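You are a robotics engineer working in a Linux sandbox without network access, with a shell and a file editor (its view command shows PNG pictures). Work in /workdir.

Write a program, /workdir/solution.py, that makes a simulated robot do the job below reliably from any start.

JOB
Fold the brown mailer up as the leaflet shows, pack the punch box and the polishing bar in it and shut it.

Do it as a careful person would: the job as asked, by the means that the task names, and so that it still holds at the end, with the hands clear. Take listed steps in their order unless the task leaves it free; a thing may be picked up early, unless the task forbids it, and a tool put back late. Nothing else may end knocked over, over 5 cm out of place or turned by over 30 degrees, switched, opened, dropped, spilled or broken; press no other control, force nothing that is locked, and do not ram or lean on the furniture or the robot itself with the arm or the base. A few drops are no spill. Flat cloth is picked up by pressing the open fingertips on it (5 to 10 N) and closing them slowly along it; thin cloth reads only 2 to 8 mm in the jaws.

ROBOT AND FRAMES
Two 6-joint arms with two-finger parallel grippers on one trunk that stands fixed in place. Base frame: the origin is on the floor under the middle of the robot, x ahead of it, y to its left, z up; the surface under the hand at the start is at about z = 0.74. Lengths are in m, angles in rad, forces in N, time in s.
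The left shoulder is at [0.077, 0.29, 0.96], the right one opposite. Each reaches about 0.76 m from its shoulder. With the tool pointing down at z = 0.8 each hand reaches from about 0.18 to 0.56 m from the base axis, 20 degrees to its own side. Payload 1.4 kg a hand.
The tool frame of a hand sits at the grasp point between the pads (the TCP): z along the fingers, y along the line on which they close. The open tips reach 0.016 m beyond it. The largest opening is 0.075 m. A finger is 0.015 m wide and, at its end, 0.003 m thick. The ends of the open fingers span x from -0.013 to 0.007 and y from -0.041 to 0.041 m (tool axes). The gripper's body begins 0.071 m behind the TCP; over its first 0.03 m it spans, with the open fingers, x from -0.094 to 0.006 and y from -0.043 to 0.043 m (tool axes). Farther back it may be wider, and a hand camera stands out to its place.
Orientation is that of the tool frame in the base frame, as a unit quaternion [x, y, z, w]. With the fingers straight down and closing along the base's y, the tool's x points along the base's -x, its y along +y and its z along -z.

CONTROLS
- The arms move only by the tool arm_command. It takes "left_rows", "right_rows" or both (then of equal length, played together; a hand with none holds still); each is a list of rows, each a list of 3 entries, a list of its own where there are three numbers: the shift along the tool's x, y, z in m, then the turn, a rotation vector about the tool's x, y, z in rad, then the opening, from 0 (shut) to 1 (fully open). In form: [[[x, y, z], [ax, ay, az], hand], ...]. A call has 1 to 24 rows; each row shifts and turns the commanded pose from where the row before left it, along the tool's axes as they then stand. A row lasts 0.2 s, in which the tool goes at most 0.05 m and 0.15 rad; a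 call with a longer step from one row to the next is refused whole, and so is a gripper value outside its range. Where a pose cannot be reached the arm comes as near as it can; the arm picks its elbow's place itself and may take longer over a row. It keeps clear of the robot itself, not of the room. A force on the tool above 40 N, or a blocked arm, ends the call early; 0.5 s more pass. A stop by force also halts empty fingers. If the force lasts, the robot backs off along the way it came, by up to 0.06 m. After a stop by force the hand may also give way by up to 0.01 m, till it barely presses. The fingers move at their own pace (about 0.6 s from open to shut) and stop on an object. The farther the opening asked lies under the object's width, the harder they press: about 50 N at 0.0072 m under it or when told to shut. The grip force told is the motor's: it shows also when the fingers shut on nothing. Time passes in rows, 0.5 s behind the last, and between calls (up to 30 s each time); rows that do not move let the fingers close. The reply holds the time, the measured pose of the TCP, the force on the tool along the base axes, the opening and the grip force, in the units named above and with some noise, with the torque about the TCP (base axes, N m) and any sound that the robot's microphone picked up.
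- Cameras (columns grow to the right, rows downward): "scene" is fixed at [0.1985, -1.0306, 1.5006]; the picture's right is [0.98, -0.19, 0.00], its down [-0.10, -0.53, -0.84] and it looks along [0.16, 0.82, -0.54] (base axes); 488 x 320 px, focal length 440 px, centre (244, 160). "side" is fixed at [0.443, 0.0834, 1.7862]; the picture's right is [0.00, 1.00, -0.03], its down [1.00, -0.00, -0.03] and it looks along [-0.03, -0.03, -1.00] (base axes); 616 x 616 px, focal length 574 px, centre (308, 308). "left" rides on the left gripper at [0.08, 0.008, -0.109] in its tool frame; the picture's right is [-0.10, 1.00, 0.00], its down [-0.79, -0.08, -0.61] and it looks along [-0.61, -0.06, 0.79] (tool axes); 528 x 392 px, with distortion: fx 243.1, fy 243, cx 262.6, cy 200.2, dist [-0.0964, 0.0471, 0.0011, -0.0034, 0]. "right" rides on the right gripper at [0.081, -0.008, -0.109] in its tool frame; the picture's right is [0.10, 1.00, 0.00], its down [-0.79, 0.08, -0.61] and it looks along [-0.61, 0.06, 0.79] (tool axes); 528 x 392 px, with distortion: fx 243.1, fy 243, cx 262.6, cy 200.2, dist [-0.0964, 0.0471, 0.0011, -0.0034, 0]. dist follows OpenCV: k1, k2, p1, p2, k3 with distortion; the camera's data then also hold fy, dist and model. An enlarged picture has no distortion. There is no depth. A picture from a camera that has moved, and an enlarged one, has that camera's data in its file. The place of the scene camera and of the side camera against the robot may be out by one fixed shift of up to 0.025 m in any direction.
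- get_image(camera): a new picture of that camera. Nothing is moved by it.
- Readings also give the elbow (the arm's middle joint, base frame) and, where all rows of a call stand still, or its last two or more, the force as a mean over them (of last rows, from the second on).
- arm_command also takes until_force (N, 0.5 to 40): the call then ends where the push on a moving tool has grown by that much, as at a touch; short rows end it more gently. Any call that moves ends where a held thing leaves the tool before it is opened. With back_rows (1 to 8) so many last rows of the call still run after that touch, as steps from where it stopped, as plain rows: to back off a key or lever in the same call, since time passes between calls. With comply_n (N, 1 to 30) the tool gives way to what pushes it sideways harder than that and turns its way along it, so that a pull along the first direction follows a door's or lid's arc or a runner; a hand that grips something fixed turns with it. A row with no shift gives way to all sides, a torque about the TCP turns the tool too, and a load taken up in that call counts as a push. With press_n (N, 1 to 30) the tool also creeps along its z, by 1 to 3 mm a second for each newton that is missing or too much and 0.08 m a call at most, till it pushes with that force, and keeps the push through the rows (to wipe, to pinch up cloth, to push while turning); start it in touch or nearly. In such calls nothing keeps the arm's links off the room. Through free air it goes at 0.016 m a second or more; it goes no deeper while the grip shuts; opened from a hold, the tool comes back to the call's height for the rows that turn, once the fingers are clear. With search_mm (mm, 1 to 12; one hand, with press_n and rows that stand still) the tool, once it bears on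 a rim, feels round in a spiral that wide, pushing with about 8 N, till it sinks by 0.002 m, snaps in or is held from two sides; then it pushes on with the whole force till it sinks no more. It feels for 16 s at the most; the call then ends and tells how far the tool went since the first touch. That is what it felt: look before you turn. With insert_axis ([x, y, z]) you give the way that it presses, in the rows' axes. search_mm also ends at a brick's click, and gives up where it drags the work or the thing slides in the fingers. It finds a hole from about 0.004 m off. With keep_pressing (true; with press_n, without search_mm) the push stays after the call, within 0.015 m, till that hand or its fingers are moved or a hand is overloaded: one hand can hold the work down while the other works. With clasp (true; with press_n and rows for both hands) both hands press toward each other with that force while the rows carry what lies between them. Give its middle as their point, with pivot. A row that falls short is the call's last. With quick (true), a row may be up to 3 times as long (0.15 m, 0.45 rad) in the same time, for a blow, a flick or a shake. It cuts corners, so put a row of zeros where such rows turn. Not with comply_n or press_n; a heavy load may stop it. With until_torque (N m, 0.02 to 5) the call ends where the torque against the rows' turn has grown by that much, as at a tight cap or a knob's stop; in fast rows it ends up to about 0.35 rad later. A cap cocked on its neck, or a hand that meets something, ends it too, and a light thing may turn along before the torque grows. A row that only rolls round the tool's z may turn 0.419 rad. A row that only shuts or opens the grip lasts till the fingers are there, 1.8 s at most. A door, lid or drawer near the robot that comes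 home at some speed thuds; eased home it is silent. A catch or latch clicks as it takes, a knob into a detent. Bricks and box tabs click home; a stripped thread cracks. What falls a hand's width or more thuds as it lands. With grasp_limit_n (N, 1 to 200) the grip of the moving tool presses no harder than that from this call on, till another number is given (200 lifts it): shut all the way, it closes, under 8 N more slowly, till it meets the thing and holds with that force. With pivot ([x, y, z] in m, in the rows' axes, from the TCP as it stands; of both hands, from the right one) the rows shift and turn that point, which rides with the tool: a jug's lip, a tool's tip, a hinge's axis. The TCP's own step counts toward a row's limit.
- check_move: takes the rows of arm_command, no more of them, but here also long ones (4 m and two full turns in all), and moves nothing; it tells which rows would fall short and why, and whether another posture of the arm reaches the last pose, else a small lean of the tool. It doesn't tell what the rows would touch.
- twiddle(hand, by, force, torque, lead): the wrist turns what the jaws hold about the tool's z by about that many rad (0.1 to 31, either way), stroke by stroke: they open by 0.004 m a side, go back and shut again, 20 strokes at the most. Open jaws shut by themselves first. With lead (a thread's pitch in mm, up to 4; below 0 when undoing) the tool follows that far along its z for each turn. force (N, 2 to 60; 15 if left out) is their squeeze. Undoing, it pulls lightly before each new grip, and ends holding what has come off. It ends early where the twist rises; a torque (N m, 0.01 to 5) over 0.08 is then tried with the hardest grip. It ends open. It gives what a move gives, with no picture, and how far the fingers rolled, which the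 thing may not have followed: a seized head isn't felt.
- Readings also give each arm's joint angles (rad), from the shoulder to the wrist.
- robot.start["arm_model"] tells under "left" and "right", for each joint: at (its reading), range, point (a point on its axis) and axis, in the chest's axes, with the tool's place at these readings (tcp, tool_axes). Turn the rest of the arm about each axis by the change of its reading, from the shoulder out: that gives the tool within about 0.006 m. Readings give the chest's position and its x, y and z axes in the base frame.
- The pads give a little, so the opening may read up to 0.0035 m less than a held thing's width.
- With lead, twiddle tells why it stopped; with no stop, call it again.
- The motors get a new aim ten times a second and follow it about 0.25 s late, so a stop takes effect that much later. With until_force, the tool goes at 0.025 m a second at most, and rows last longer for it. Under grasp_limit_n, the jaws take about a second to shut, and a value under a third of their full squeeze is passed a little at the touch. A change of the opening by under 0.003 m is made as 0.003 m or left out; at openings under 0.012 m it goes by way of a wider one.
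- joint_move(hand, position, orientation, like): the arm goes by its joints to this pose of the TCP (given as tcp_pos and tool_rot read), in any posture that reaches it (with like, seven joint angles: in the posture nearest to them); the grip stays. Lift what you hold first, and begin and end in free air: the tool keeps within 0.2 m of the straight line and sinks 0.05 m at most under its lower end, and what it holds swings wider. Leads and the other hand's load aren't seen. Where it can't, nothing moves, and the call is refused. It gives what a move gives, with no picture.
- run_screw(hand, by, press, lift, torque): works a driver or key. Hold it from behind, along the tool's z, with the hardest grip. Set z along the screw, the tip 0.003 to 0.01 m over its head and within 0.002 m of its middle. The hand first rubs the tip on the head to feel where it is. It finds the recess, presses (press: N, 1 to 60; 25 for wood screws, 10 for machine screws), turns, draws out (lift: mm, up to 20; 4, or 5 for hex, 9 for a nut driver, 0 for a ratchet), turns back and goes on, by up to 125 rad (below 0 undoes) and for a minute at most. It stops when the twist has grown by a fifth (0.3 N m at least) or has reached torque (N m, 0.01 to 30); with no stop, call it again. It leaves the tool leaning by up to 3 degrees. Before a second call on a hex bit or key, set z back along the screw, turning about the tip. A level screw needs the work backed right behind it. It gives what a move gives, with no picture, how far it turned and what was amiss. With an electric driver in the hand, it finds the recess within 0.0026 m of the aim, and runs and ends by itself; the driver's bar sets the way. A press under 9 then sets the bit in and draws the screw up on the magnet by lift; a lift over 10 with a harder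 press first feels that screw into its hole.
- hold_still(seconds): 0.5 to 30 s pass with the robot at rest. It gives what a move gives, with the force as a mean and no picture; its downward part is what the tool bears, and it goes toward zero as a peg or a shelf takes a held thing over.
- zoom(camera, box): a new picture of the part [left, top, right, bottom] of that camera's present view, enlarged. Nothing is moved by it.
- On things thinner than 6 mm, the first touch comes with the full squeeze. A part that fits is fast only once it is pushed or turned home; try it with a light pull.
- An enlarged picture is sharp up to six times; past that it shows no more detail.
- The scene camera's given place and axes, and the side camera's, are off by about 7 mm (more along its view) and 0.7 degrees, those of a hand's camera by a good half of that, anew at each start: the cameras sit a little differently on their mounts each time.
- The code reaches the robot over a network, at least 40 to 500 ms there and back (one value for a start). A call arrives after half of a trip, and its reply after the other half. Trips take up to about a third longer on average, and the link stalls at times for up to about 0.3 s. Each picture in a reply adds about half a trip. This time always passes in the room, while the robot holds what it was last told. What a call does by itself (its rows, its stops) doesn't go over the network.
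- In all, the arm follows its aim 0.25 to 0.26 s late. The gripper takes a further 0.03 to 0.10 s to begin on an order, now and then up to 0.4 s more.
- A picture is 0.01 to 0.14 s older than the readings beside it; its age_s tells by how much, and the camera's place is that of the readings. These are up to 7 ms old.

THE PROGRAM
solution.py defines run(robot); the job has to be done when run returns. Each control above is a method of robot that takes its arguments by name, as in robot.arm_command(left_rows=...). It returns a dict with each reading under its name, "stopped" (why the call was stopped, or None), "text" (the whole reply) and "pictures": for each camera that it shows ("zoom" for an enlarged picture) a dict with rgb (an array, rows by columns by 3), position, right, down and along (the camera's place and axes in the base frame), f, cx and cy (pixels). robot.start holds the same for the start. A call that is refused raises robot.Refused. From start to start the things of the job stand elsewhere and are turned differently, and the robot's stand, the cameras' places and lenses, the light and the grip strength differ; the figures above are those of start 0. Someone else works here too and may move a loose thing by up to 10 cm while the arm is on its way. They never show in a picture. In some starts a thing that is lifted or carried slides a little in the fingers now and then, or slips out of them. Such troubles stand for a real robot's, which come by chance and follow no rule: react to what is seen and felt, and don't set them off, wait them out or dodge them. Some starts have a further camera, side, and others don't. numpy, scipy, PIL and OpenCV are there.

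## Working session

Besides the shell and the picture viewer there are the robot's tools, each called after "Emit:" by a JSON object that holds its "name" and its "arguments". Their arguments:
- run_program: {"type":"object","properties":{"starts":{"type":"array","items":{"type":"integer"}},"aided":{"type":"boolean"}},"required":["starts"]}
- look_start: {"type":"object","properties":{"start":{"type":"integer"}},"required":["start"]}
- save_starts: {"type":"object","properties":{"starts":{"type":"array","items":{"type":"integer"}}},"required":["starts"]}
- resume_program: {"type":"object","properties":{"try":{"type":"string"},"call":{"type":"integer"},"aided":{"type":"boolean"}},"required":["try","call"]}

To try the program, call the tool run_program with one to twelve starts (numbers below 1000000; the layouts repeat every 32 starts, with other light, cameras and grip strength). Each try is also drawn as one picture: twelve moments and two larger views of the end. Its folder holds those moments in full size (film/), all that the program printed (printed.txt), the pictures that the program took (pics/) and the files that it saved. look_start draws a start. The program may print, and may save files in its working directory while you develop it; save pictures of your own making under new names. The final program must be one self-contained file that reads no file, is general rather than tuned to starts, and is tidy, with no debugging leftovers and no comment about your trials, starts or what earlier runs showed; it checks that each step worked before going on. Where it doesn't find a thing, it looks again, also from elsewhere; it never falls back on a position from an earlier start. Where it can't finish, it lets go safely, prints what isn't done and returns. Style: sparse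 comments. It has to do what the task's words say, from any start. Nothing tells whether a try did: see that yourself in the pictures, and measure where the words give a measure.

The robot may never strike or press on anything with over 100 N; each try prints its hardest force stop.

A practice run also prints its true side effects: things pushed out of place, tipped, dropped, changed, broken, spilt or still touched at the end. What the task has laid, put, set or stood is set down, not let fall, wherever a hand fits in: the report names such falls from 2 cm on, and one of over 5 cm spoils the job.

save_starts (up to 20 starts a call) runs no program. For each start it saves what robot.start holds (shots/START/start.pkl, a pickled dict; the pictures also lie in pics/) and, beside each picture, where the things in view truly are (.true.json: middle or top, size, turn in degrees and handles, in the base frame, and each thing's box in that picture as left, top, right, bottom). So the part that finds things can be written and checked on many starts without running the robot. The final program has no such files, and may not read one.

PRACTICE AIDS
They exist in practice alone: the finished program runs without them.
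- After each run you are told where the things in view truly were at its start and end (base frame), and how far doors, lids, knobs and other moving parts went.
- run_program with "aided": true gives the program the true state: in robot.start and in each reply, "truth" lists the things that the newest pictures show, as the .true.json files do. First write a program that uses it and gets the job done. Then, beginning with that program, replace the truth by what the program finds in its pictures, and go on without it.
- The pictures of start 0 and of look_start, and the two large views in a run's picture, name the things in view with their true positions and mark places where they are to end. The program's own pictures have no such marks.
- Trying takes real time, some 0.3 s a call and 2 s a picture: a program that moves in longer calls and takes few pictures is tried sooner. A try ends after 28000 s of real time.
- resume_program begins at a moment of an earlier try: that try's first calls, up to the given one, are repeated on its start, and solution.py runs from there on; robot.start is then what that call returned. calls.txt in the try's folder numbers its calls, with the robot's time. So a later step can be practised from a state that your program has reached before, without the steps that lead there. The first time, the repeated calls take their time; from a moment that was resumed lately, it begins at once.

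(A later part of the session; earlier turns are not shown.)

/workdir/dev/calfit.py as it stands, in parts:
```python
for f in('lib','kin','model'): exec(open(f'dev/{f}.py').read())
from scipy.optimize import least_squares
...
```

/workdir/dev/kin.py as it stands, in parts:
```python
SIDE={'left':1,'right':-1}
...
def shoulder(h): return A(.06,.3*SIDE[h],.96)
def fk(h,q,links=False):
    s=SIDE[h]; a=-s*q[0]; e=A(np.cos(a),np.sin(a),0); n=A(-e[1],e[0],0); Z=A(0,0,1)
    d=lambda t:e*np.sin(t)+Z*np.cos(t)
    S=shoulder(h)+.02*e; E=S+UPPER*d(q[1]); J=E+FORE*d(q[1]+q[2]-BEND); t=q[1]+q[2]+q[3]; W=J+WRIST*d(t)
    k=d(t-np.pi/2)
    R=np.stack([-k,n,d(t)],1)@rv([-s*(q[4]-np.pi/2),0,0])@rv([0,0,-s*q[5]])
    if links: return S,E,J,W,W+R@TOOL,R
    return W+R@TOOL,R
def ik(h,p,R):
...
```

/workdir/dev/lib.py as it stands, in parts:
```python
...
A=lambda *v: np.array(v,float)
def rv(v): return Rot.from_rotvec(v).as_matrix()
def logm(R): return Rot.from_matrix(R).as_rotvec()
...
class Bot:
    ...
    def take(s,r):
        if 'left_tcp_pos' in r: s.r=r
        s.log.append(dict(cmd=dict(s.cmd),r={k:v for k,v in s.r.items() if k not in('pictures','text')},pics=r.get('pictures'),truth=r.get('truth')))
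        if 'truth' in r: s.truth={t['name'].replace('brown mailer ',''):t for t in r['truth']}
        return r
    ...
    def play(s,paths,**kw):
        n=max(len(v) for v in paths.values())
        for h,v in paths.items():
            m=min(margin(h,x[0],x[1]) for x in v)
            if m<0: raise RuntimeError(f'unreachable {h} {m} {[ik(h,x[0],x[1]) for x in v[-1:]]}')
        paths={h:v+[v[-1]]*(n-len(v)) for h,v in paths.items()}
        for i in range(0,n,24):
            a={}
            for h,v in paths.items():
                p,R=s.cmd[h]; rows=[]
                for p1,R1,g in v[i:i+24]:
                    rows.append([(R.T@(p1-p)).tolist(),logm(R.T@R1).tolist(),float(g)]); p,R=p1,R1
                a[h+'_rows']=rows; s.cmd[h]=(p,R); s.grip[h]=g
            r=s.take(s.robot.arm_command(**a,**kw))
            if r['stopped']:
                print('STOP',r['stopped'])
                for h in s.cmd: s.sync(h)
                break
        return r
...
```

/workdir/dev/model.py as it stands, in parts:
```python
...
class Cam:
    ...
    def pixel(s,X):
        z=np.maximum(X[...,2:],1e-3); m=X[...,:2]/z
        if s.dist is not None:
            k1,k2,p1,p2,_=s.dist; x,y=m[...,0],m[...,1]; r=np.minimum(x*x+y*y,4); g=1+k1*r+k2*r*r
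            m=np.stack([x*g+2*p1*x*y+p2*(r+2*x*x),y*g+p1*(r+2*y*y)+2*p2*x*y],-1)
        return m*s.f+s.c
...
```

View /workdir/pics/a.png

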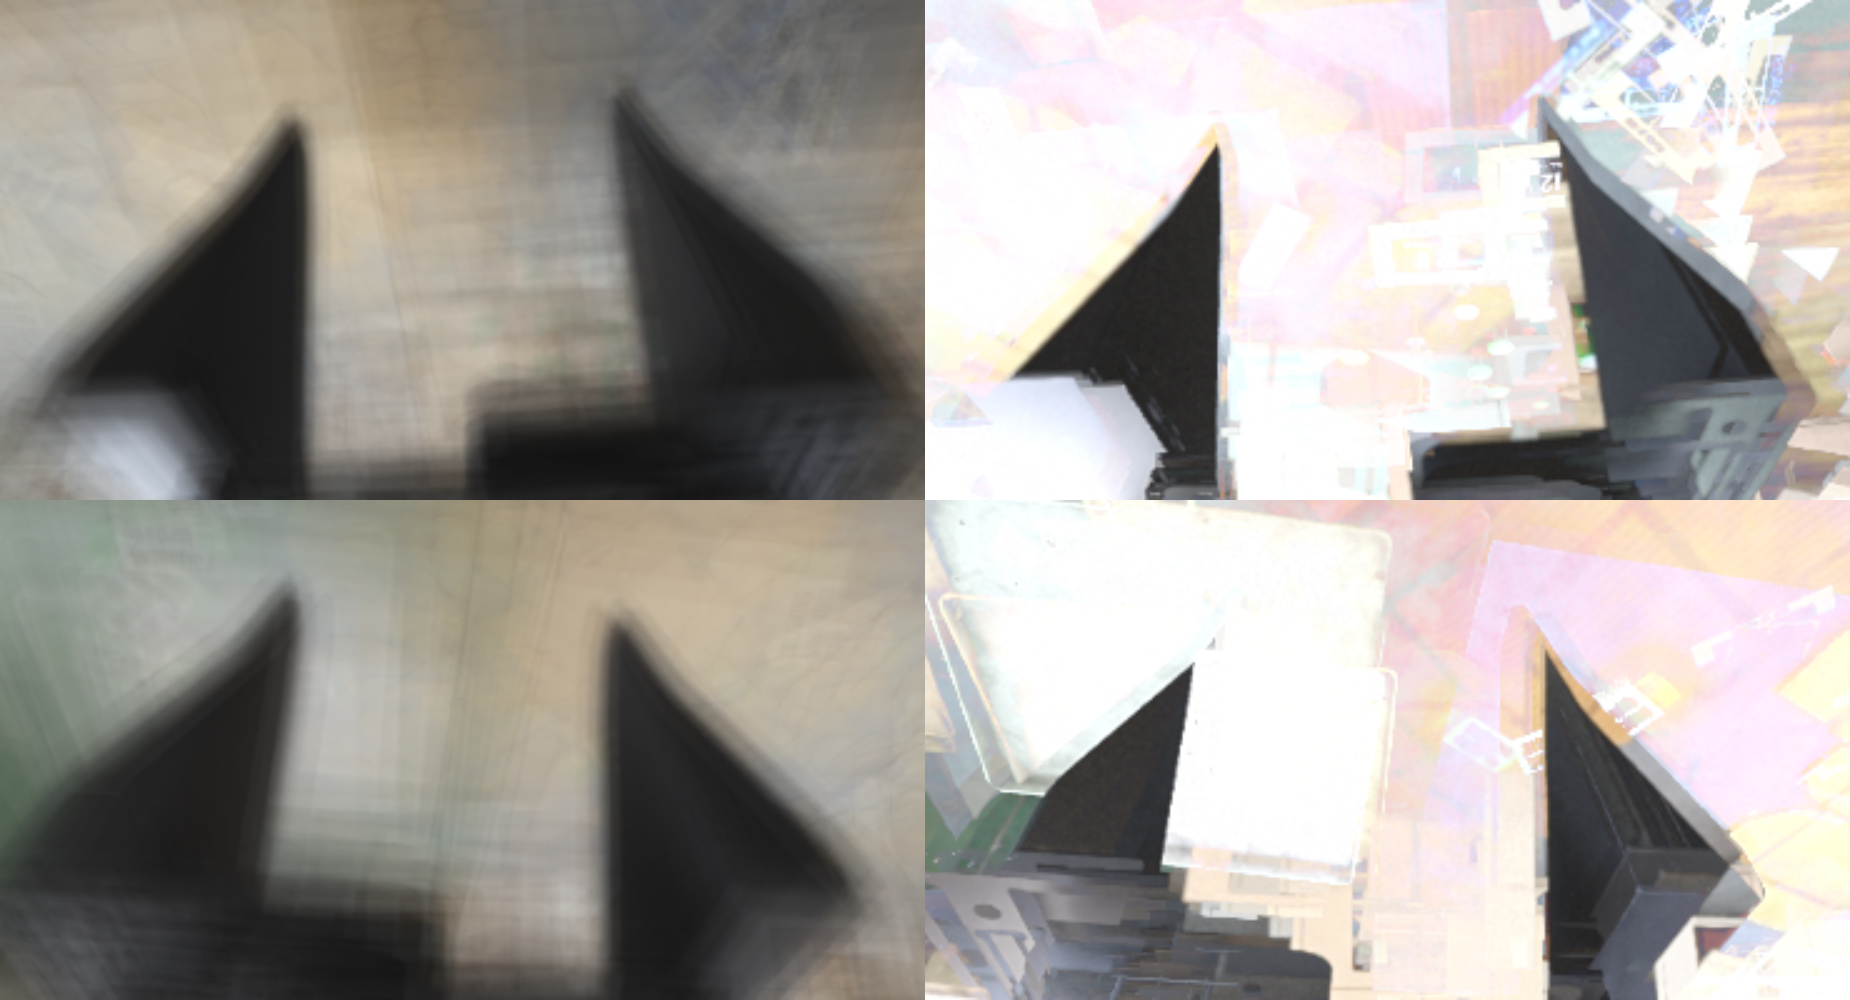

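```bash
cd /workdir
cat > dev/arm.py <<'E'
MOUNT={'left':(A(.080,.008,-.109),rv(np.radians([-28.45,-31.38,91.8]))),'right':(A(.080,-.008,-.1085),rv(np.radians([-30.58,-27.72,81.1])))}
def true_tool(h,c,q):
    p,R=fk(h,q+c[:6]); r=rv(c[9:12]); S=shoulder(h)
    return S+c[6:9]+r@(p-S),r@R
def true_ik(h,c,p,R):
    r=rv(c[9:12]).T; S=shoulder(h); q=ik(h,S+r@(p-S-c[6:9]),r@R)
    return None if q is None else q-c[:6]
def true_cam(h,c,q):
    p,R=true_tool(h,c,q); return p+R@(MOUNT[h][0]+c[12:15]),R@rv(c[15:18])@MOUNT[h][1]
def cam_q(h,p,R):
    R=R@MOUNT[h][1].T; return ik(h,p-R@MOUNT[h][0],R)
def finger_tips(rgb):
    """Pixels of the two open fingertips in a hand's picture."""
    g=cv2.resize(rgb[135:225].max(2).astype('f4'),None,fx=4,fy=4,interpolation=cv2.INTER_CUBIC); out=[]
    for u in(198,326):
        w=g[:,4*(u-45):4*(u+45)]; dark=np.percentile(w[-60:],10); n,lab=cv2.connectedComponents((w<dark+35).astype('u1'))
        m=lab==np.argmax(np.bincount(lab[-8:].ravel(),minlength=n+1)[1:])+1; v=np.nonzero(m.any(1))[0][0]; x=int(np.nonzero(m[v])[0].mean())
        if v<20 or not 24<x<w.shape[1]-24: return None
        near=w[v-16:v+16,x-20:x+20]; back=np.median(near[:8]); m=near<(dark+back)/2
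        if back<dark+50 or m[:4].any() or m.sum(1)[-1]>32: return None
        k=np.nonzero(m.any(1))[0][0]
        out.append(((x-20+np.nonzero(m[k:k+6])[1].mean()+.5)/4-.5+u-45,(v-16+k)/4-.5+135))
    return np.array(out)
E
cat > t.py <<'E'
for f in('lib','kin','model','arm'): exec(open(f'dev/{f}.py').read())
from scipy.optimize import least_squares
out,E=pickle.load(open('cal.pkl','rb'))
d=pickle.load(open('shots/15/start.pkl','rb')); CAL={}
for h in SIDE:
    D=[o for o in out if o['h']==h]; tips=finger_tips(d['pictures'][h]['rgb']); print(tips); cam=Cam(d['pictures'][h])
    for o in D: o['q']=ik(h,o['p'],o['R']); o['q2']=cam_q(h,o['cp0'],o['cR0'])
    for key in('q','q2'):
      for wt in(0,3):
        def res(x,raw=False):
            r=[]
            for o in D:
                cp,cR=true_cam(h,x,o[key]); t=A(0,0,.14); r.append(np.r_[(cp+cR@t-o['cp']-o['cR']@t)*1e3,logm(cR@o['cR'].T)*1e3*.25])
            tp=cam.pixel((A((.007,-.0385,.016),(.007,.0385,.016))-MOUNT[h][0]-x[12:15])@(rv(x[15:18])@MOUNT[h][1]))-tips
            return (np.array(r),tp) if raw else np.r_[np.ravel(r),tp.ravel()*wt*3,x[:6]/.04,x[6:9]/.005,x[9:12]/.015,x[12:15]/.005,x[15:]/.007]
        x=least_squares(res,np.zeros(18)).x; r,tp=res(x,True)
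        print(h,key,wt,'rms',r.std(0).round(2),'off',np.degrees(x[:6]).round(2),'base',(x[6:9]*1e3).round(1),np.degrees(x[9:12]).round(2),'mount',(x[12:15]*1e3).round(1),np.degrees(x[15:]).round(2),tp.ravel().round(1))
        zs=[]
        for o in D[20:]:
            R=o['cR']@(rv(x[15:18])@MOUNT[h][1]).T; p=o['cp']-R@(MOUNT[h][0]+x[12:15])
            zs.append(min((p+R@A(a,c,.016))[2]-.743 for a in(.007,-.004) for c in(-.002,.002))*1e3)
        print('   tip z',np.round(zs,1)[[3,4,5,14,15,16,25,26,27]])
      CAL[h]=x.round(5).tolist()
open('dev/cal15.py','w').write('CAL={h:np.array(v) for h,v in '+repr(CAL)+'.items()}\n')
E
python3 t.py
```

```text
NoneTraceback (most recent call last):
  File "/workdir/t.py", line 16, in <module>
    x=least_squares(res,np.zeros(18)).x; r,tp=res(x,True)
      ~~~~~~~~~~~~~^^^^^^^^^^^^^^^^^^
    return func(*args, **kwargs)
    vector_fun = VectorFunction(
        fun_wrapped,
    ...<6 lines>...
        workers=workers
    )
    self._update_fun()
    ~~~~~~~~~~~~~~~~^^
    self.f = self.fun_wrapped(xp_copy(self.x))
             ~~~~~~~~~~~~~~~~^^^^^^^^^^^^^^^^^
    return np.atleast_1d(self.fun(x))
                         ~~~~~~~~^^^
    return self.f(x, *self.args, **self.kwargs)
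           ~~~~~~^^^^^^^^^^^^^^^^^^^^^^^^^^^^^^
  File "/workdir/t.py", line 14, in res
    tp=cam.pixel((A((.007,-.0385,.016),(.007,.0385,.016))-MOUNT[h][0]-x[12:15])@(rv(x[15:18])@MOUNT[h][1]))-tips
       ~~~~~~~~~~~~~~~~~~~~~~~~~~~~~~~~~~~~~~~~~~~~~~~~~~~~~~~~~~~~~~~~~~~~~~~~~~~~~~~~~~~~~~~~~~~~~~~~~~~~^~~~~
TypeError: unsupported operand type(s) for -: 'float' and 'NoneType'
```

```bash
cd /workdir; python3 - <<'E'
s=open('dev/arm.py').read()
s=s[:s.index('def finger_tips')]+'''def finger_tips(rgb):
    """Pixels of the two open fingertips in a hand's picture, or None."""
    g=cv2.resize(rgb[135:225].max(2).astype('f4'),None,fx=4,fy=4,interpolation=cv2.INTER_CUBIC); out=[]
    for u in(190,334):
        w=g[:,4*(u-45):4*(u+45)]; dark=np.median(w[-20:,160:200]); m=cv2.morphologyEx((w<dark+45).astype('u1'),cv2.MORPH_OPEN,np.ones((9,9)))
        n,lab=cv2.connectedComponents(m); m=lab==np.argmax(np.bincount(lab[-8:].ravel(),minlength=n+1)[1:])+1
        if not m.any(): return None
        v=np.nonzero(m.any(1))[0][0]; x=int(np.nonzero(m[v])[0].mean())
        if not(30<v<w.shape[0]-20 and 24<x<w.shape[1]-24): return None
        near=w[v-28:v+16,x-20:x+20]; back=np.median(near[:12]); m=near<(dark+back)/2
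        if back<dark+60 or m[:10].any() or m.sum(1)[-1]>32: return None
        k=np.nonzero(m.any(1))[0][0]
        out.append(((x-20+np.nonzero(m[k:k+6])[1].mean()+.5)/4-.5+u-45,(v-28+k)/4-.5+135))
    return np.array(out)
'''
open('dev/arm.py','w').write(s)
E
python3 t.py; python3 - <<'E'
for f in('lib','kin','model','arm'): exec(open(f'/workdir/dev/{f}.py').read())
for h in SIDE:
    T=[finger_tips(pickle.load(open(f'/workdir/shots/{s}/start.pkl','rb'))['pictures'][h]['rgb']) for s in range(32)]
    T=np.array([t.ravel() for t in T if t is not None]); print(len(T),T.mean(0),T.std(0),(T[:,2]-T[:,0]).round(0))
E
```

```text
NoneTraceback (most recent call last):
  File "/workdir/t.py", line 16, in <module>
    x=least_squares(res,np.zeros(18)).x; r,tp=res(x,True)
      ~~~~~~~~~~~~~^^^^^^^^^^^^^^^^^^
    return func(*args, **kwargs)
    vector_fun = VectorFunction(
        fun_wrapped,
    ...<6 lines>...
        workers=workers
    )
    self._update_fun()
    ~~~~~~~~~~~~~~~~^^
    self.f = self.fun_wrapped(xp_copy(self.x))
             ~~~~~~~~~~~~~~~~^^^^^^^^^^^^^^^^^
    return np.atleast_1d(self.fun(x))
                         ~~~~~~~~^^^
    return self.f(x, *self.args, **self.kwargs)
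           ~~~~~~^^^^^^^^^^^^^^^^^^^^^^^^^^^^^^
  File "/workdir/t.py", line 14, in res
    tp=cam.pixel((A((.007,-.0385,.016),(.007,.0385,.016))-MOUNT[h][0]-x[12:15])@(rv(x[15:18])@MOUNT[h][1]))-tips
       ~~~~~~~~~~~~~~~~~~~~~~~~~~~~~~~~~~~~~~~~~~~~~~~~~~~~~~~~~~~~~~~~~~~~~~~~~~~~~~~~~~~~~~~~~~~~~~~~~~~~^~~~~
TypeError: unsupported operand type(s) for -: 'float' and 'NoneType'
<stdin>:4: RuntimeWarning: Mean of empty slice.
numpy/_core/_methods.py:144: RuntimeWarning: invalid value encountered in scalar divide
  ret = ret.dtype.type(ret / rcount)
numpy/_core/_methods.py:222: RuntimeWarning: Degrees of freedom <= 0 for slice
  ret = _var(a, axis=axis, dtype=dtype, out=out, ddof=ddof,
numpy/_core/_methods.py:180: RuntimeWarning: invalid value encountered in divide
  arrmean = um.true_divide(arrmean, div, out=arrmean,
numpy/_core/_methods.py:214: RuntimeWarning: invalid value encountered in scalar divide
  ret = ret.dtype.type(ret / rcount)
Traceback (most recent call last):
  File "<stdin>", line 4, in <module>
IndexError: too many indices for array: array is 1-dimensional, but 2 were indexed
```

```bash
cd /workdir; python3 - <<'E'
import pickle,numpy as np
np.set_printoptions(linewidth=200)
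g=pickle.load(open('shots/15/start.pkl','rb'))['pictures']['left']['rgb'].max(2)
print(g[173:188,198:214]); print(g[220:225,170:215:3])
E
```

```text
[[255 255 255 255 254 255 255 255 255 253 254 254 254 253 253 254]
 [253 255 255 255 254 253 255 255 255 254 254 255 255 254 252 252]
 [253 254 255 255 254 255 255 255 255 255 253 255 255 253 255 252]
 [253 253 255 255 255 255 255 255 255 255 255 255 255 255 255 252]
 [255 252 253 255 255 211 164 186 224 227 255 253 253 255 255 253]
 [255 251 253 255 213 103  51  59  85 119 246 255 254 255 255 254]
 [255 252 255 241 126  42  27  31  37  77 208 255 255 255 255 255]
 [255 255 255 168  60  27  30  33  41  53 142 255 255 255 255 255]
 [255 255 218  86  29  27  29  35  45  47 116 255 255 255 255 255]
 [255 247 111  32  26  28  30  39  47  45  92 217 255 255 255 255]
 [255 163  51  24  25  24  30  40  46  45  71 179 255 255 255 255]
 [198  79  26  27  25  26  34  44  46  44  51 142 255 254 255 255]
 [112  33  26  28  26  28  37  45  47  47  48 117 237 255 255 255]
 [ 56  25  27  27  26  30  38  44  46  47  43  78 196 255 254 255]
 [ 26  27  29  25  28  36  44  47  46  47  44  59 172 255 254 255]]
[[ 59  29  30  33  29  27  32  39  35  38  39  40  42  43 236]
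 [ 27  29  32  32  30  28  32  38  36  36  37  39  41  43 229]
 [ 31  29  31  31  29  25  34  37  38  37  38  38  40  43 223]
 [ 30  30  30  31  30  24  34  36  39  38  38  37  40  43 231]
 [ 29  31  29  32  31  26  33  35  37  37  38  38  41  41 237]]
```

```bash
cd /workdir; sed -i 's/m.sum(1)\[-1\]>32/m.sum(1)[-1]>39/; s/m\[:10\].any() or m.sum(1)\[-1\]>39/m[:10].any() or m[:22].sum(1).max()>30/' dev/arm.py; python3 t.py 2>&1 | tail -22; python3 - <<'E' 2>&1 | tail
for f in('lib','kin','model','arm'): exec(open(f'/workdir/dev/{f}.py').read())
for h in SIDE:
    T=[finger_tips(pickle.load(open(f'/workdir/shots/{s}/start.pkl','rb'))['pictures'][h]['rgb']) for s in range(32)]
    T=np.array([t.ravel() for t in T if t is not None]); print(len(T),T.mean(0),T.std(0),(T[:,2]-T[:,0]).round(0))
E
```

```text
    vector_fun = VectorFunction(
        fun_wrapped,
    ...<6 lines>...
        workers=workers
    )
    self._update_fun()
    ~~~~~~~~~~~~~~~~^^
    self.f = self.fun_wrapped(xp_copy(self.x))
             ~~~~~~~~~~~~~~~~^^^^^^^^^^^^^^^^^
    return np.atleast_1d(self.fun(x))
                         ~~~~~~~~^^^
    return self.f(x, *self.args, **self.kwargs)
           ~~~~~~^^^^^^^^^^^^^^^^^^^^^^^^^^^^^^
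  File "/workdir/t.py", line 14, in res
    tp=cam.pixel((A((.007,-.0385,.016),(.007,.0385,.016))-MOUNT[h][0]-x[12:15])@(rv(x[15:18])@MOUNT[h][1]))-tips
       ~~~~~~~~~~~~~~~~~~~~~~~~~~~~~~~~~~~~~~~~~~~~~~~~~~~~~~~~~~~~~~~~~~~~~~~~~~~~~~~~~~~~~~~~~~~~~~~~~~~~^~~~~
TypeError: unsupported operand type(s) for -: 'float' and 'NoneType'
14 [197.2066 176.125  327.7193 163.9286] [3.7239 4.0705 6.9067 5.6942] [131. 124. 154. 127. 125. 131. 130. 133. 123. 127. 130. 139. 122. 129.]
26 [195.9142 164.2404 328.225  175.8077] [8.6037 4.832  3.2663 4.1361] [129. 122. 124. 127. 173. 131. 131. 128. 129. 129. 130. 139. 129. 133. 140. 133. 130. 134. 133. 127. 131. 129. 137. 131. 130. 131.]
```

```bash
cd /workdir; sed -i 's/m\[:22\].sum(1).max()>30/m[:32].sum(1).max()>44/' dev/arm.py; python3 t.py 2>&1 | tail -22
```

```text
    vector_fun = VectorFunction(
        fun_wrapped,
    ...<6 lines>...
        workers=workers
    )
    self._update_fun()
    ~~~~~~~~~~~~~~~~^^
    self.f = self.fun_wrapped(xp_copy(self.x))
             ~~~~~~~~~~~~~~~~^^^^^^^^^^^^^^^^^
    return np.atleast_1d(self.fun(x))
                         ~~~~~~~~^^^
    return self.f(x, *self.args, **self.kwargs)
           ~~~~~~^^^^^^^^^^^^^^^^^^^^^^^^^^^^^^
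  File "/workdir/t.py", line 14, in res
    tp=cam.pixel((A((.007,-.0385,.016),(.007,.0385,.016))-MOUNT[h][0]-x[12:15])@(rv(x[15:18])@MOUNT[h][1]))-tips
       ~~~~~~~~~~~~~~~~~~~~~~~~~~~~~~~~~~~~~~~~~~~~~~~~~~~~~~~~~~~~~~~~~~~~~~~~~~~~~~~~~~~~~~~~~~~~~~~~~~~~^~~~~
TypeError: unsupported operand type(s) for -: 'float' and 'NoneType'
```

```bash
cd /workdir; python3 - <<'E'
s=open('dev/arm.py').read()
s=s[:s.index('def finger_tips')]+'''def tip_points(s): return A(*[(x,s*(37.5+y),z) for x,z,t in((7,16,2.6),(-4,16,2.6),(7,-8,6),(-25,-8,6)) for y in(0,t)])/1e3
def finger_tips(h,cam,rgb):
    """Pixels of the two open fingertips in a hand's picture."""
    g=cv2.resize(rgb.max(2).astype('f4'),None,fx=4,fy=4,interpolation=cv2.INTER_LINEAR); out=[]
    for s in(-1,1):
        uv=cam.pixel((tip_points(s)-MOUNT[h][0])@MOUNT[h][1]); u,v=np.round((uv[0]+.5)*4).astype(int)
        m=np.zeros((104,120),'u1'); cv2.fillConvexPoly(m,cv2.convexHull(np.round(((uv+.5)*4-.5-[u-60,v-24])*16).astype('i4')),1,shift=4)
        k=np.ones((13,13),'u1'); inner=(m-cv2.erode(m,k)).astype('f4'); outer=(cv2.dilate(m,k)-m).astype('f4')
        w=g[v-124:v+180,u-160:u+160]; dark=np.percentile(w,4); w=np.clip((w-dark-20)/110,0,1).astype('f4')
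        score=cv2.matchTemplate(w,outer/outer.sum()-inner/inner.sum(),cv2.TM_CCORR); _,best,_,at=cv2.minMaxLoc(score)
        if best<.4: return None
        out.append(uv[0]+(A(*at)-100)/4)
    return np.array(out)
'''
open('dev/arm.py','w').write(s)
s=open('t.py').read()
s=s.replace("tips=finger_tips(d['pictures'][h]['rgb']); print(tips); cam=Cam(d['pictures'][h])","cam=Cam(d['pictures'][h]); tips=finger_tips(h,cam,cam.rgb); print(tips)").replace(".0385",".0375")
open('t.py','w').write(s)
E
python3 t.py 2>&1 | tail -22; python3 - <<'E' 2>&1 | tail
for f in('lib','kin','model','arm'): exec(open(f'/workdir/dev/{f}.py').read())
for h in SIDE:
    C=[Cam(pickle.load(open(f'/workdir/shots/{s}/start.pkl','rb'))['pictures'][h]) for s in range(32)]
    T=[finger_tips(h,c,c.rgb) for c in C]
    T=np.array([t.ravel() for t in T if t is not None]); print(len(T),T.mean(0),T.std(0),(T[:,2]-T[:,0]).round(0),C[0].pixel((A((7,-37.5,16),(7,37.5,16))/1e3-MOUNT[h][0])@MOUNT[h][1]).ravel())
E
```

```text
[[206.6729 177.9897]
 [325.5712 168.1503]]
left q 0 rms [0.76 1.01 0.63 0.62 0.51 0.63] off [-0.13 -0.03  0.93 -1.98 -0.6   4.65] base [-5.   2.1  1. ] [ 0.46 -0.56  0.02] mount [ 4.7 -1.3 -6.7] [ 0.28 -0.08 -0.12] [-1.  -4.1 -1.2 -3.8]
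   tip z [-0.4 -0.5 -0.4 -0.9 -1.  -1.  -0.8 -1.  -1. ]
left q 3 rms [1.36 1.14 0.85 0.61 0.53 0.63] off [-0.19 -0.1   0.71 -2.21 -0.68  4.8 ] base [-5.7  2.1  5.3] [ 0.76 -0.19  0.03] mount [ 6.1 -1.5 -4.6] [ 0.28 -0.02  0.1 ] [-0.2 -0.2  0.2 -0.1]
   tip z [1.7 1.7 1.7 1.7 1.5 1.5 1.6 1.4 1.4]
left q2 0 rms [0.75 0.94 0.6  0.56 0.49 0.6 ] off [-0.05 -0.06  0.93 -1.96 -0.56  4.59] base [-4.7  3.4  1. ] [ 0.5  -0.57  0.01] mount [ 4.5 -1.3 -6. ] [ 0.29 -0.1  -0.12] [-1.2 -4.  -0.9 -3.6]
   tip z [ 0.2  0.1  0.2 -0.5 -0.6 -0.7 -0.4 -0.6 -0.5]
left q2 3 rms [1.32 1.14 0.82 0.56 0.52 0.6 ] off [-0.13 -0.1   0.71 -2.19 -0.64  4.75] base [-5.3  3.2  5. ] [ 0.78 -0.22  0.02] mount [ 6.1 -1.5 -4.5] [ 0.29 -0.05  0.11] [-0.3 -0.2  0.2 -0.2]
   tip z [1.8 1.8 1.9 1.8 1.6 1.6 1.7 1.5 1.5]
[[197.3552 159.99  ]
 [316.1171 169.4798]]
right q 0 rms [0.84 1.03 0.81 0.66 0.53 0.48] off [-0.2   0.74  0.67  0.37 -0.69 -1.59] base [4.5 1.6 2. ] [-0.52 -0.98 -0.03] mount [  1.6   2.8 -10.2] [-0.15 -0.27 -0.09] [ 0.6 -3.6  0.3 -2.8]
   tip z [ 0.1  0.1  0.1 -0.5 -0.6 -0.6 -0.3 -0.3 -0.3]
right q 3 rms [1.07 1.29 0.9  0.63 0.57 0.5 ] off [-0.21 -0.19  1.13  0.04 -0.81 -1.91] base [5.3 2.3 4.5] [-1.04 -0.41 -0.03] mount [ 2.7  3.4 -8.4] [-0.15 -0.2   0.25] [-0.2 -0.2  0.2 -0.1]
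   tip z [1.9 1.9 1.9 1.7 1.6 1.6 1.5 1.5 1.5]
right q2 0 rms [0.79 1.04 0.79 0.63 0.48 0.46] off [-0.28  0.81  0.6   0.36 -0.74 -1.55] base [3.5 2.6 2.7] [-0.51 -1.03 -0.04] mount [  2.1   2.5 -11.4] [-0.16 -0.28 -0.08] [ 1.5 -3.9  0.2 -3.2]
   tip z [-1.1 -1.1 -1.1 -1.3 -1.4 -1.4 -1.3 -1.3 -1.3]
right q2 3 rms [1.04 1.32 0.86 0.6  0.51 0.49] off [-0.29 -0.23  1.08  0.02 -0.85 -1.88] base [4.2 3.  6.1] [-1.09 -0.38 -0.04] mount [ 2.9  3.3 -8.7] [-0.17 -0.21  0.26] [-0.1 -0.2  0.1 -0.1]
   tip z [1.6 1.6 1.6 1.6 1.5 1.4 1.4 1.3 1.3]
19 [199.0019 176.437  324.3212 165.5318] [3.3394 4.6173 3.5661 4.8173] [130. 126. 120. 122. 120. 126. 125. 129. 119. 123. 125. 121. 134. 118. 125. 129. 130. 130. 127.] [198.9229 173.9897 324.0712 163.4003]
32 [198.9802 164.6775 324.9218 175.4876] [4.7574 4.6313 4.2361 4.3294] [125. 118. 120. 122. 133. 126. 126. 123. 125. 124. 124. 125. 126. 133. 127. 119. 125. 128. 135. 128. 125. 129. 128. 122. 122. 127. 131. 125. 132. 127. 126. 126.] [199.6052 163.74   325.1171 174.4798]
```

```bash
cd /workdir && ls -la . dev runs | head -80
```

```text
.:
total 484
drwxr-xr-x  7 agent agent   4096 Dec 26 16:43 .
drwxr-xr-x 22 root  root    4096 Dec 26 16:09 ..
-rw-r--r--  1 agent agent 422975 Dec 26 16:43 cal.pkl
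drwxr-xr-x  2 agent agent   4096 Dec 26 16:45 dev
-rw-r--r--  1 agent agent    775 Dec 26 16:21 geo.py
-rwxr-xr-x  1 agent agent     90 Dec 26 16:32 last.sh
-rwxr-xr-x  1 agent agent    109 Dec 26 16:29 mk.sh
-rw-r--r--  1 agent agent    638 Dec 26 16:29 mont.py
-rw-r--r--  1 agent agent   1696 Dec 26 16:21 ortho.py
drwxr-xr-x  2 agent agent   4096 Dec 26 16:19 pics
drwxr-xr-x  8 agent agent   4096 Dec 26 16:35 runs
drwxr-xr-x 46 agent agent   4096 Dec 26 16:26 shots
-rw-r--r--  1 agent agent   7829 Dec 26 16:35 solution.py
drwxr-xr-x  3 agent agent   4096 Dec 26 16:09 start0
-rw-r--r--  1 agent agent    562 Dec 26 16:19 summ.py
-rw-r--r--  1 agent agent   1624 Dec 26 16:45 t.py

dev:
total 52
drwxr-xr-x 2 agent agent 4096 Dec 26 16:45 .
drwxr-xr-x 7 agent agent 4096 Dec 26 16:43 ..
-rw-r--r-- 1 agent agent 1562 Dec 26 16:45 arm.py
-rw-r--r-- 1 agent agent 1016 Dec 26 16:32 box.py
-rw-r--r-- 1 agent agent  401 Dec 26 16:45 cal15.py
-rw-r--r-- 1 agent agent 3404 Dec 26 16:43 calfit.py
-rw-r--r-- 1 agent agent 1276 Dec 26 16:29 e1.py
-rw-r--r-- 1 agent agent  905 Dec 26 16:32 e2.py
-rw-r--r-- 1 agent agent 1453 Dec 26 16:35 e3.py
-rw-r--r-- 1 agent agent 1554 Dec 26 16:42 kin.py
-rw-r--r-- 1 agent agent    0 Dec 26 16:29 kin_head.py
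-rw-r--r-- 1 agent agent 3989 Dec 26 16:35 lib.py
-rw-r--r-- 1 agent agent 4425 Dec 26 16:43 model.py

runs:
total 32
drwxr-xr-x 8 agent agent 4096 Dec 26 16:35 .
drwxr-xr-x 7 agent agent 4096 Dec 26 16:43 ..
drwxr-xr-x 4 agent agent 4096 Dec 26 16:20 003_start29
drwxr-xr-x 4 agent agent 4096 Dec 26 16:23 004_start0
drwxr-xr-x 4 agent agent 4096 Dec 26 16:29 006_start8
drwxr-xr-x 4 agent agent 4096 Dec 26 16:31 007_start8
drwxr-xr-x 4 agent agent 4096 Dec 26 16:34 008_start15
drwxr-xr-x 4 agent agent 4096 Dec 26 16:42 009_start15
```

```bash
cd /workdir && cat mk.sh last.sh dev/lib.py dev/kin.py dev/box.py
```

```text
#!/bin/bash
cat /workdir/dev/kin_head.py /workdir/dev/lib.py /workdir/dev/kin.py "$@" > /workdir/solution.py
R=$(ls -d /workdir/runs/* | tail -1); echo $R; date +%T; cut -c1-${1:-220} $R/printed.txt
import json, pickle, time, numpy as np, cv2
from scipy.spatial.transform import Rotation as Rot
np.set_printoptions(precision=4,suppress=True,linewidth=200)
A=lambda *v: np.array(v,float)
def rv(v): return Rot.from_rotvec(v).as_matrix()
def logm(R): return Rot.from_matrix(R).as_rotvec()
def unit(v): v=np.asarray(v,float); return v/np.linalg.norm(v)
def frame(z,x=None,y=None):
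    z=unit(z)
    if x is not None:
        y=unit(np.cross(z,x)); x=np.cross(y,z)
    else:
        x=unit(np.cross(y,z)); y=np.cross(z,x)
    return np.stack([x,y,z],1)
DOWN=np.diag([-1.,1,-1])
def Rz(d): return rv([0,0,np.radians(d)])
def Rx(d): return rv([np.radians(d),0,0])
def Ry(d): return rv([0,np.radians(d),0])
class Bot:
    def __init__(s,robot):
        s.robot=robot; s.log=[]; s.cmd={}; s.take(robot.start)
        for h in('left','right'): s.sync(h)
        s.grip={h:min(1,s.r[h+'_opening']/.075) for h in('left','right')}
    def take(s,r):
        if 'left_tcp_pos' in r: s.r=r
        s.log.append(dict(cmd=dict(s.cmd),r={k:v for k,v in s.r.items() if k not in('pictures','text')},pics=r.get('pictures'),truth=r.get('truth')))
        if 'truth' in r: s.truth={t['name'].replace('brown mailer ',''):t for t in r['truth']}
        return r
    def pose(s,h): return np.array(s.r[h+'_tcp_pos']),Rot.from_quat(s.r[h+'_tool_rot']).as_matrix()
    def sync(s,h): s.cmd[h]=s.pose(h)
    def path(s,h,wps,v=.04,w=.13):
        p,R=s.cmd[h]; g=s.grip[h]; out=[]
        for wp in wps:
            p1=p if wp[0] is None else np.array(wp[0],float); R1=R if len(wp)<2 or wp[1] is None else wp[1]
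            g=wp[2] if len(wp)>2 else g
            d=logm(R.T@R1); n=int(max(1,np.ceil(np.linalg.norm(p1-p)/v-1e-6),np.ceil(np.linalg.norm(d)/w-1e-6)))
            out+=[(p+(p1-p)*k/n,R@rv(d*k/n),g) for k in range(1,n+1)]; p,R=p1,R1
        return out
    def play(s,paths,**kw):
        n=max(len(v) for v in paths.values())
        for h,v in paths.items():
            m=min(margin(h,x[0],x[1]) for x in v)
            if m<0: raise RuntimeError(f'unreachable {h} {m} {[ik(h,x[0],x[1]) for x in v[-1:]]}')
        paths={h:v+[v[-1]]*(n-len(v)) for h,v in paths.items()}
        for i in range(0,n,24):
            a={}
            for h,v in paths.items():
                p,R=s.cmd[h]; rows=[]
                for p1,R1,g in v[i:i+24]:
                    rows.append([(R.T@(p1-p)).tolist(),logm(R.T@R1).tolist(),float(g)]); p,R=p1,R1
                a[h+'_rows']=rows; s.cmd[h]=(p,R); s.grip[h]=g
            r=s.take(s.robot.arm_command(**a,**kw))
            if r['stopped']:
                print('STOP',r['stopped'])
                for h in s.cmd: s.sync(h)
                break
        return r
    def go(s,h,*wps,v=.04,w=.13,**kw): return s.play({h:s.path(h,wps,v,w)},**kw)
    def jpath(s,h,p,R,g=None):
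        q0=ik(h,*s.cmd[h]); q1=ik(h,p,R); assert margin(h,p,R)>0,(h,q1); n=1; g=s.grip[h] if g is None else g
        while True:
            P=[fk(h,q0+(q1-q0)*k/n) for k in range(n+1)]
            if all(np.linalg.norm(a[0]-c[0])<.045 and np.linalg.norm(logm(a[1].T@c[1]))<.14 for a,c in zip(P,P[1:])): return [(*x,g) for x in P[1:]]
            n+=1
    def jgo(s,h,p,R,g=None): return s.play({h:s.jpath(h,p,R,g)})
    def rep(s,h,tag=''):
        p,R=s.pose(h); pc,Rc=s.cmd[h]
        print(tag,h,'t',s.r['time'],'p',p,'err mm',((p-pc)*1000).round(1),'deg',np.degrees(logm(R@Rc.T)).round(1),'F',s.r[h+'_contact_force'],'o',s.r[h+'_opening'],'q',s.r[h+'_joint angles'])
    def pic(s,cam): return s.take(s.robot.get_image(camera=cam))['pictures'][cam]
    def zoom_at(s,cam,P,half):
        c=s.cams[cam]; d=np.array(P)-c['position']; z=d@c['along']
        u=c['cx']+c['f']*(d@c['right'])/z; v=c['cy']+c['f']*(d@c['down'])/z; k=c['f']*half/z
        H,W=c['rgb'].shape[:2]; kx=k*W/H
        return s.take(s.robot.zoom(camera=cam,box=[int(max(0,u-kx)),int(max(0,v-k)),int(min(W,u+kx)),int(min(H,v+k))]))['pictures']['zoom']
    def save(s): pickle.dump(s.log,open('log.pkl','wb'))
SIDE={'left':1,'right':-1}
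QLO=A(-2.583,-1.536,.035,-1.536,.035,-2.059); QHI=A(3.019,2.059,3.054,1.536,3.107,2.059)
UPPER,FORE,BEND,WRIST,TOOL=.264,.2522,.2402,.074,A(.0438,0,.1665)
def shoulder(h): return A(.06,.3*SIDE[h],.96)
def fk(h,q,links=False):
    s=SIDE[h]; a=-s*q[0]; e=A(np.cos(a),np.sin(a),0); n=A(-e[1],e[0],0); Z=A(0,0,1)
    d=lambda t:e*np.sin(t)+Z*np.cos(t)
    S=shoulder(h)+.02*e; E=S+UPPER*d(q[1]); J=E+FORE*d(q[1]+q[2]-BEND); t=q[1]+q[2]+q[3]; W=J+WRIST*d(t)
    k=d(t-np.pi/2)
    R=np.stack([-k,n,d(t)],1)@rv([-s*(q[4]-np.pi/2),0,0])@rv([0,0,-s*q[5]])
    if links: return S,E,J,W,W+R@TOOL,R
    return W+R@TOOL,R
def ik(h,p,R):
    s=SIDE[h]; W=np.asarray(p)-R@TOOL-shoulder(h); a=np.arctan2(W[1],W[0])
    e=A(np.cos(a),np.sin(a),0); n=A(-e[1],e[0],0); z=R[:,2]
    q5=np.pi/2+s*np.arcsin(np.clip(z@n,-1,1)); t=np.arctan2(z@e,z[2])%(2*np.pi)
    r=np.hypot(W[0],W[1])-.02-WRIST*np.sin(t); hh=W[2]-WRIST*np.cos(t); L=np.hypot(r,hh)
    c=(L*L-UPPER**2-FORE**2)/(2*UPPER*FORE)
    if abs(c)>1: return None
    b=np.arccos(c); q2=np.arctan2(r,hh)-np.arctan2(FORE*np.sin(b),UPPER+FORE*c)
    k=e*np.sin(t-np.pi/2)+A(0,0,np.cos(t-np.pi/2)); y=np.cross(z,-k)
    return A(-s*a,q2,b+BEND,t-q2-b-BEND,q5,-s*np.arctan2(R[:,0]@y,R[:,0]@-k))
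def margin(h,p,R):
    q=ik(h,p,R)
    return -9 if q is None else min(np.min(q-QLO),np.min(QHI-q),q[2]-BEND-.15)
def jac(h,q):
    p,R=fk(h,q); J=np.zeros((6,6))
    for i in range(6):
        d=np.zeros(6); d[i]=1e-5; p1,R1=fk(h,q+d); J[:3,i]=(p1-p)/1e-5; J[3:,i]=logm(R1@R.T)/1e-5
    return J
class Box:
    def __init__(s,b):
        t=b.truth['brown mailer']; s.c=A(*t['centre'][:2],.74); s.R=Rz(t['yaw']); s.u,s.v,s.z=s.R.T
    def P(s,u,v,z): return s.c+s.R@A(u,v,z)/1e3
    def D(s,u,v,z): return s.R@A(u,v,z)
def tcp(tip,R,t=(0,0,.016)): return np.array(tip)-R@A(*t)
SHORT={'front wall':'F','back wall':'B','left front ear':'lfe','right front ear':'rfe','left back ear':'lbe','right back ear':'rbe','left outer wall':'lo','left wall top':'lt','left inner wall':'li','right outer wall':'ro','right wall top':'rt','right inner wall':'ri','lid':'lid','tuck flap':'tuck','left lid wing':'lw','right lid wing':'rw'}
def ang(b,tag='',hs=()):
    m=b.truth.get('brown mailer',{})
    s=f"{tag} t{b.r['time']} box {m.get('centre')} {m.get('yaw')} {m.get('tilt')} "+' '.join(f"{v}={b.truth[k]['now']:.0f}" for k,v in SHORT.items() if k in b.truth and abs(b.truth[k]['now'])>.6)
    for h in hs:
        p,R=b.pose(h); s+=f" | {h[0]} err {((p-b.cmd[h][0])*1e3).round(0)} F {b.r[h+'_contact_force']}"
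    print(s)
```

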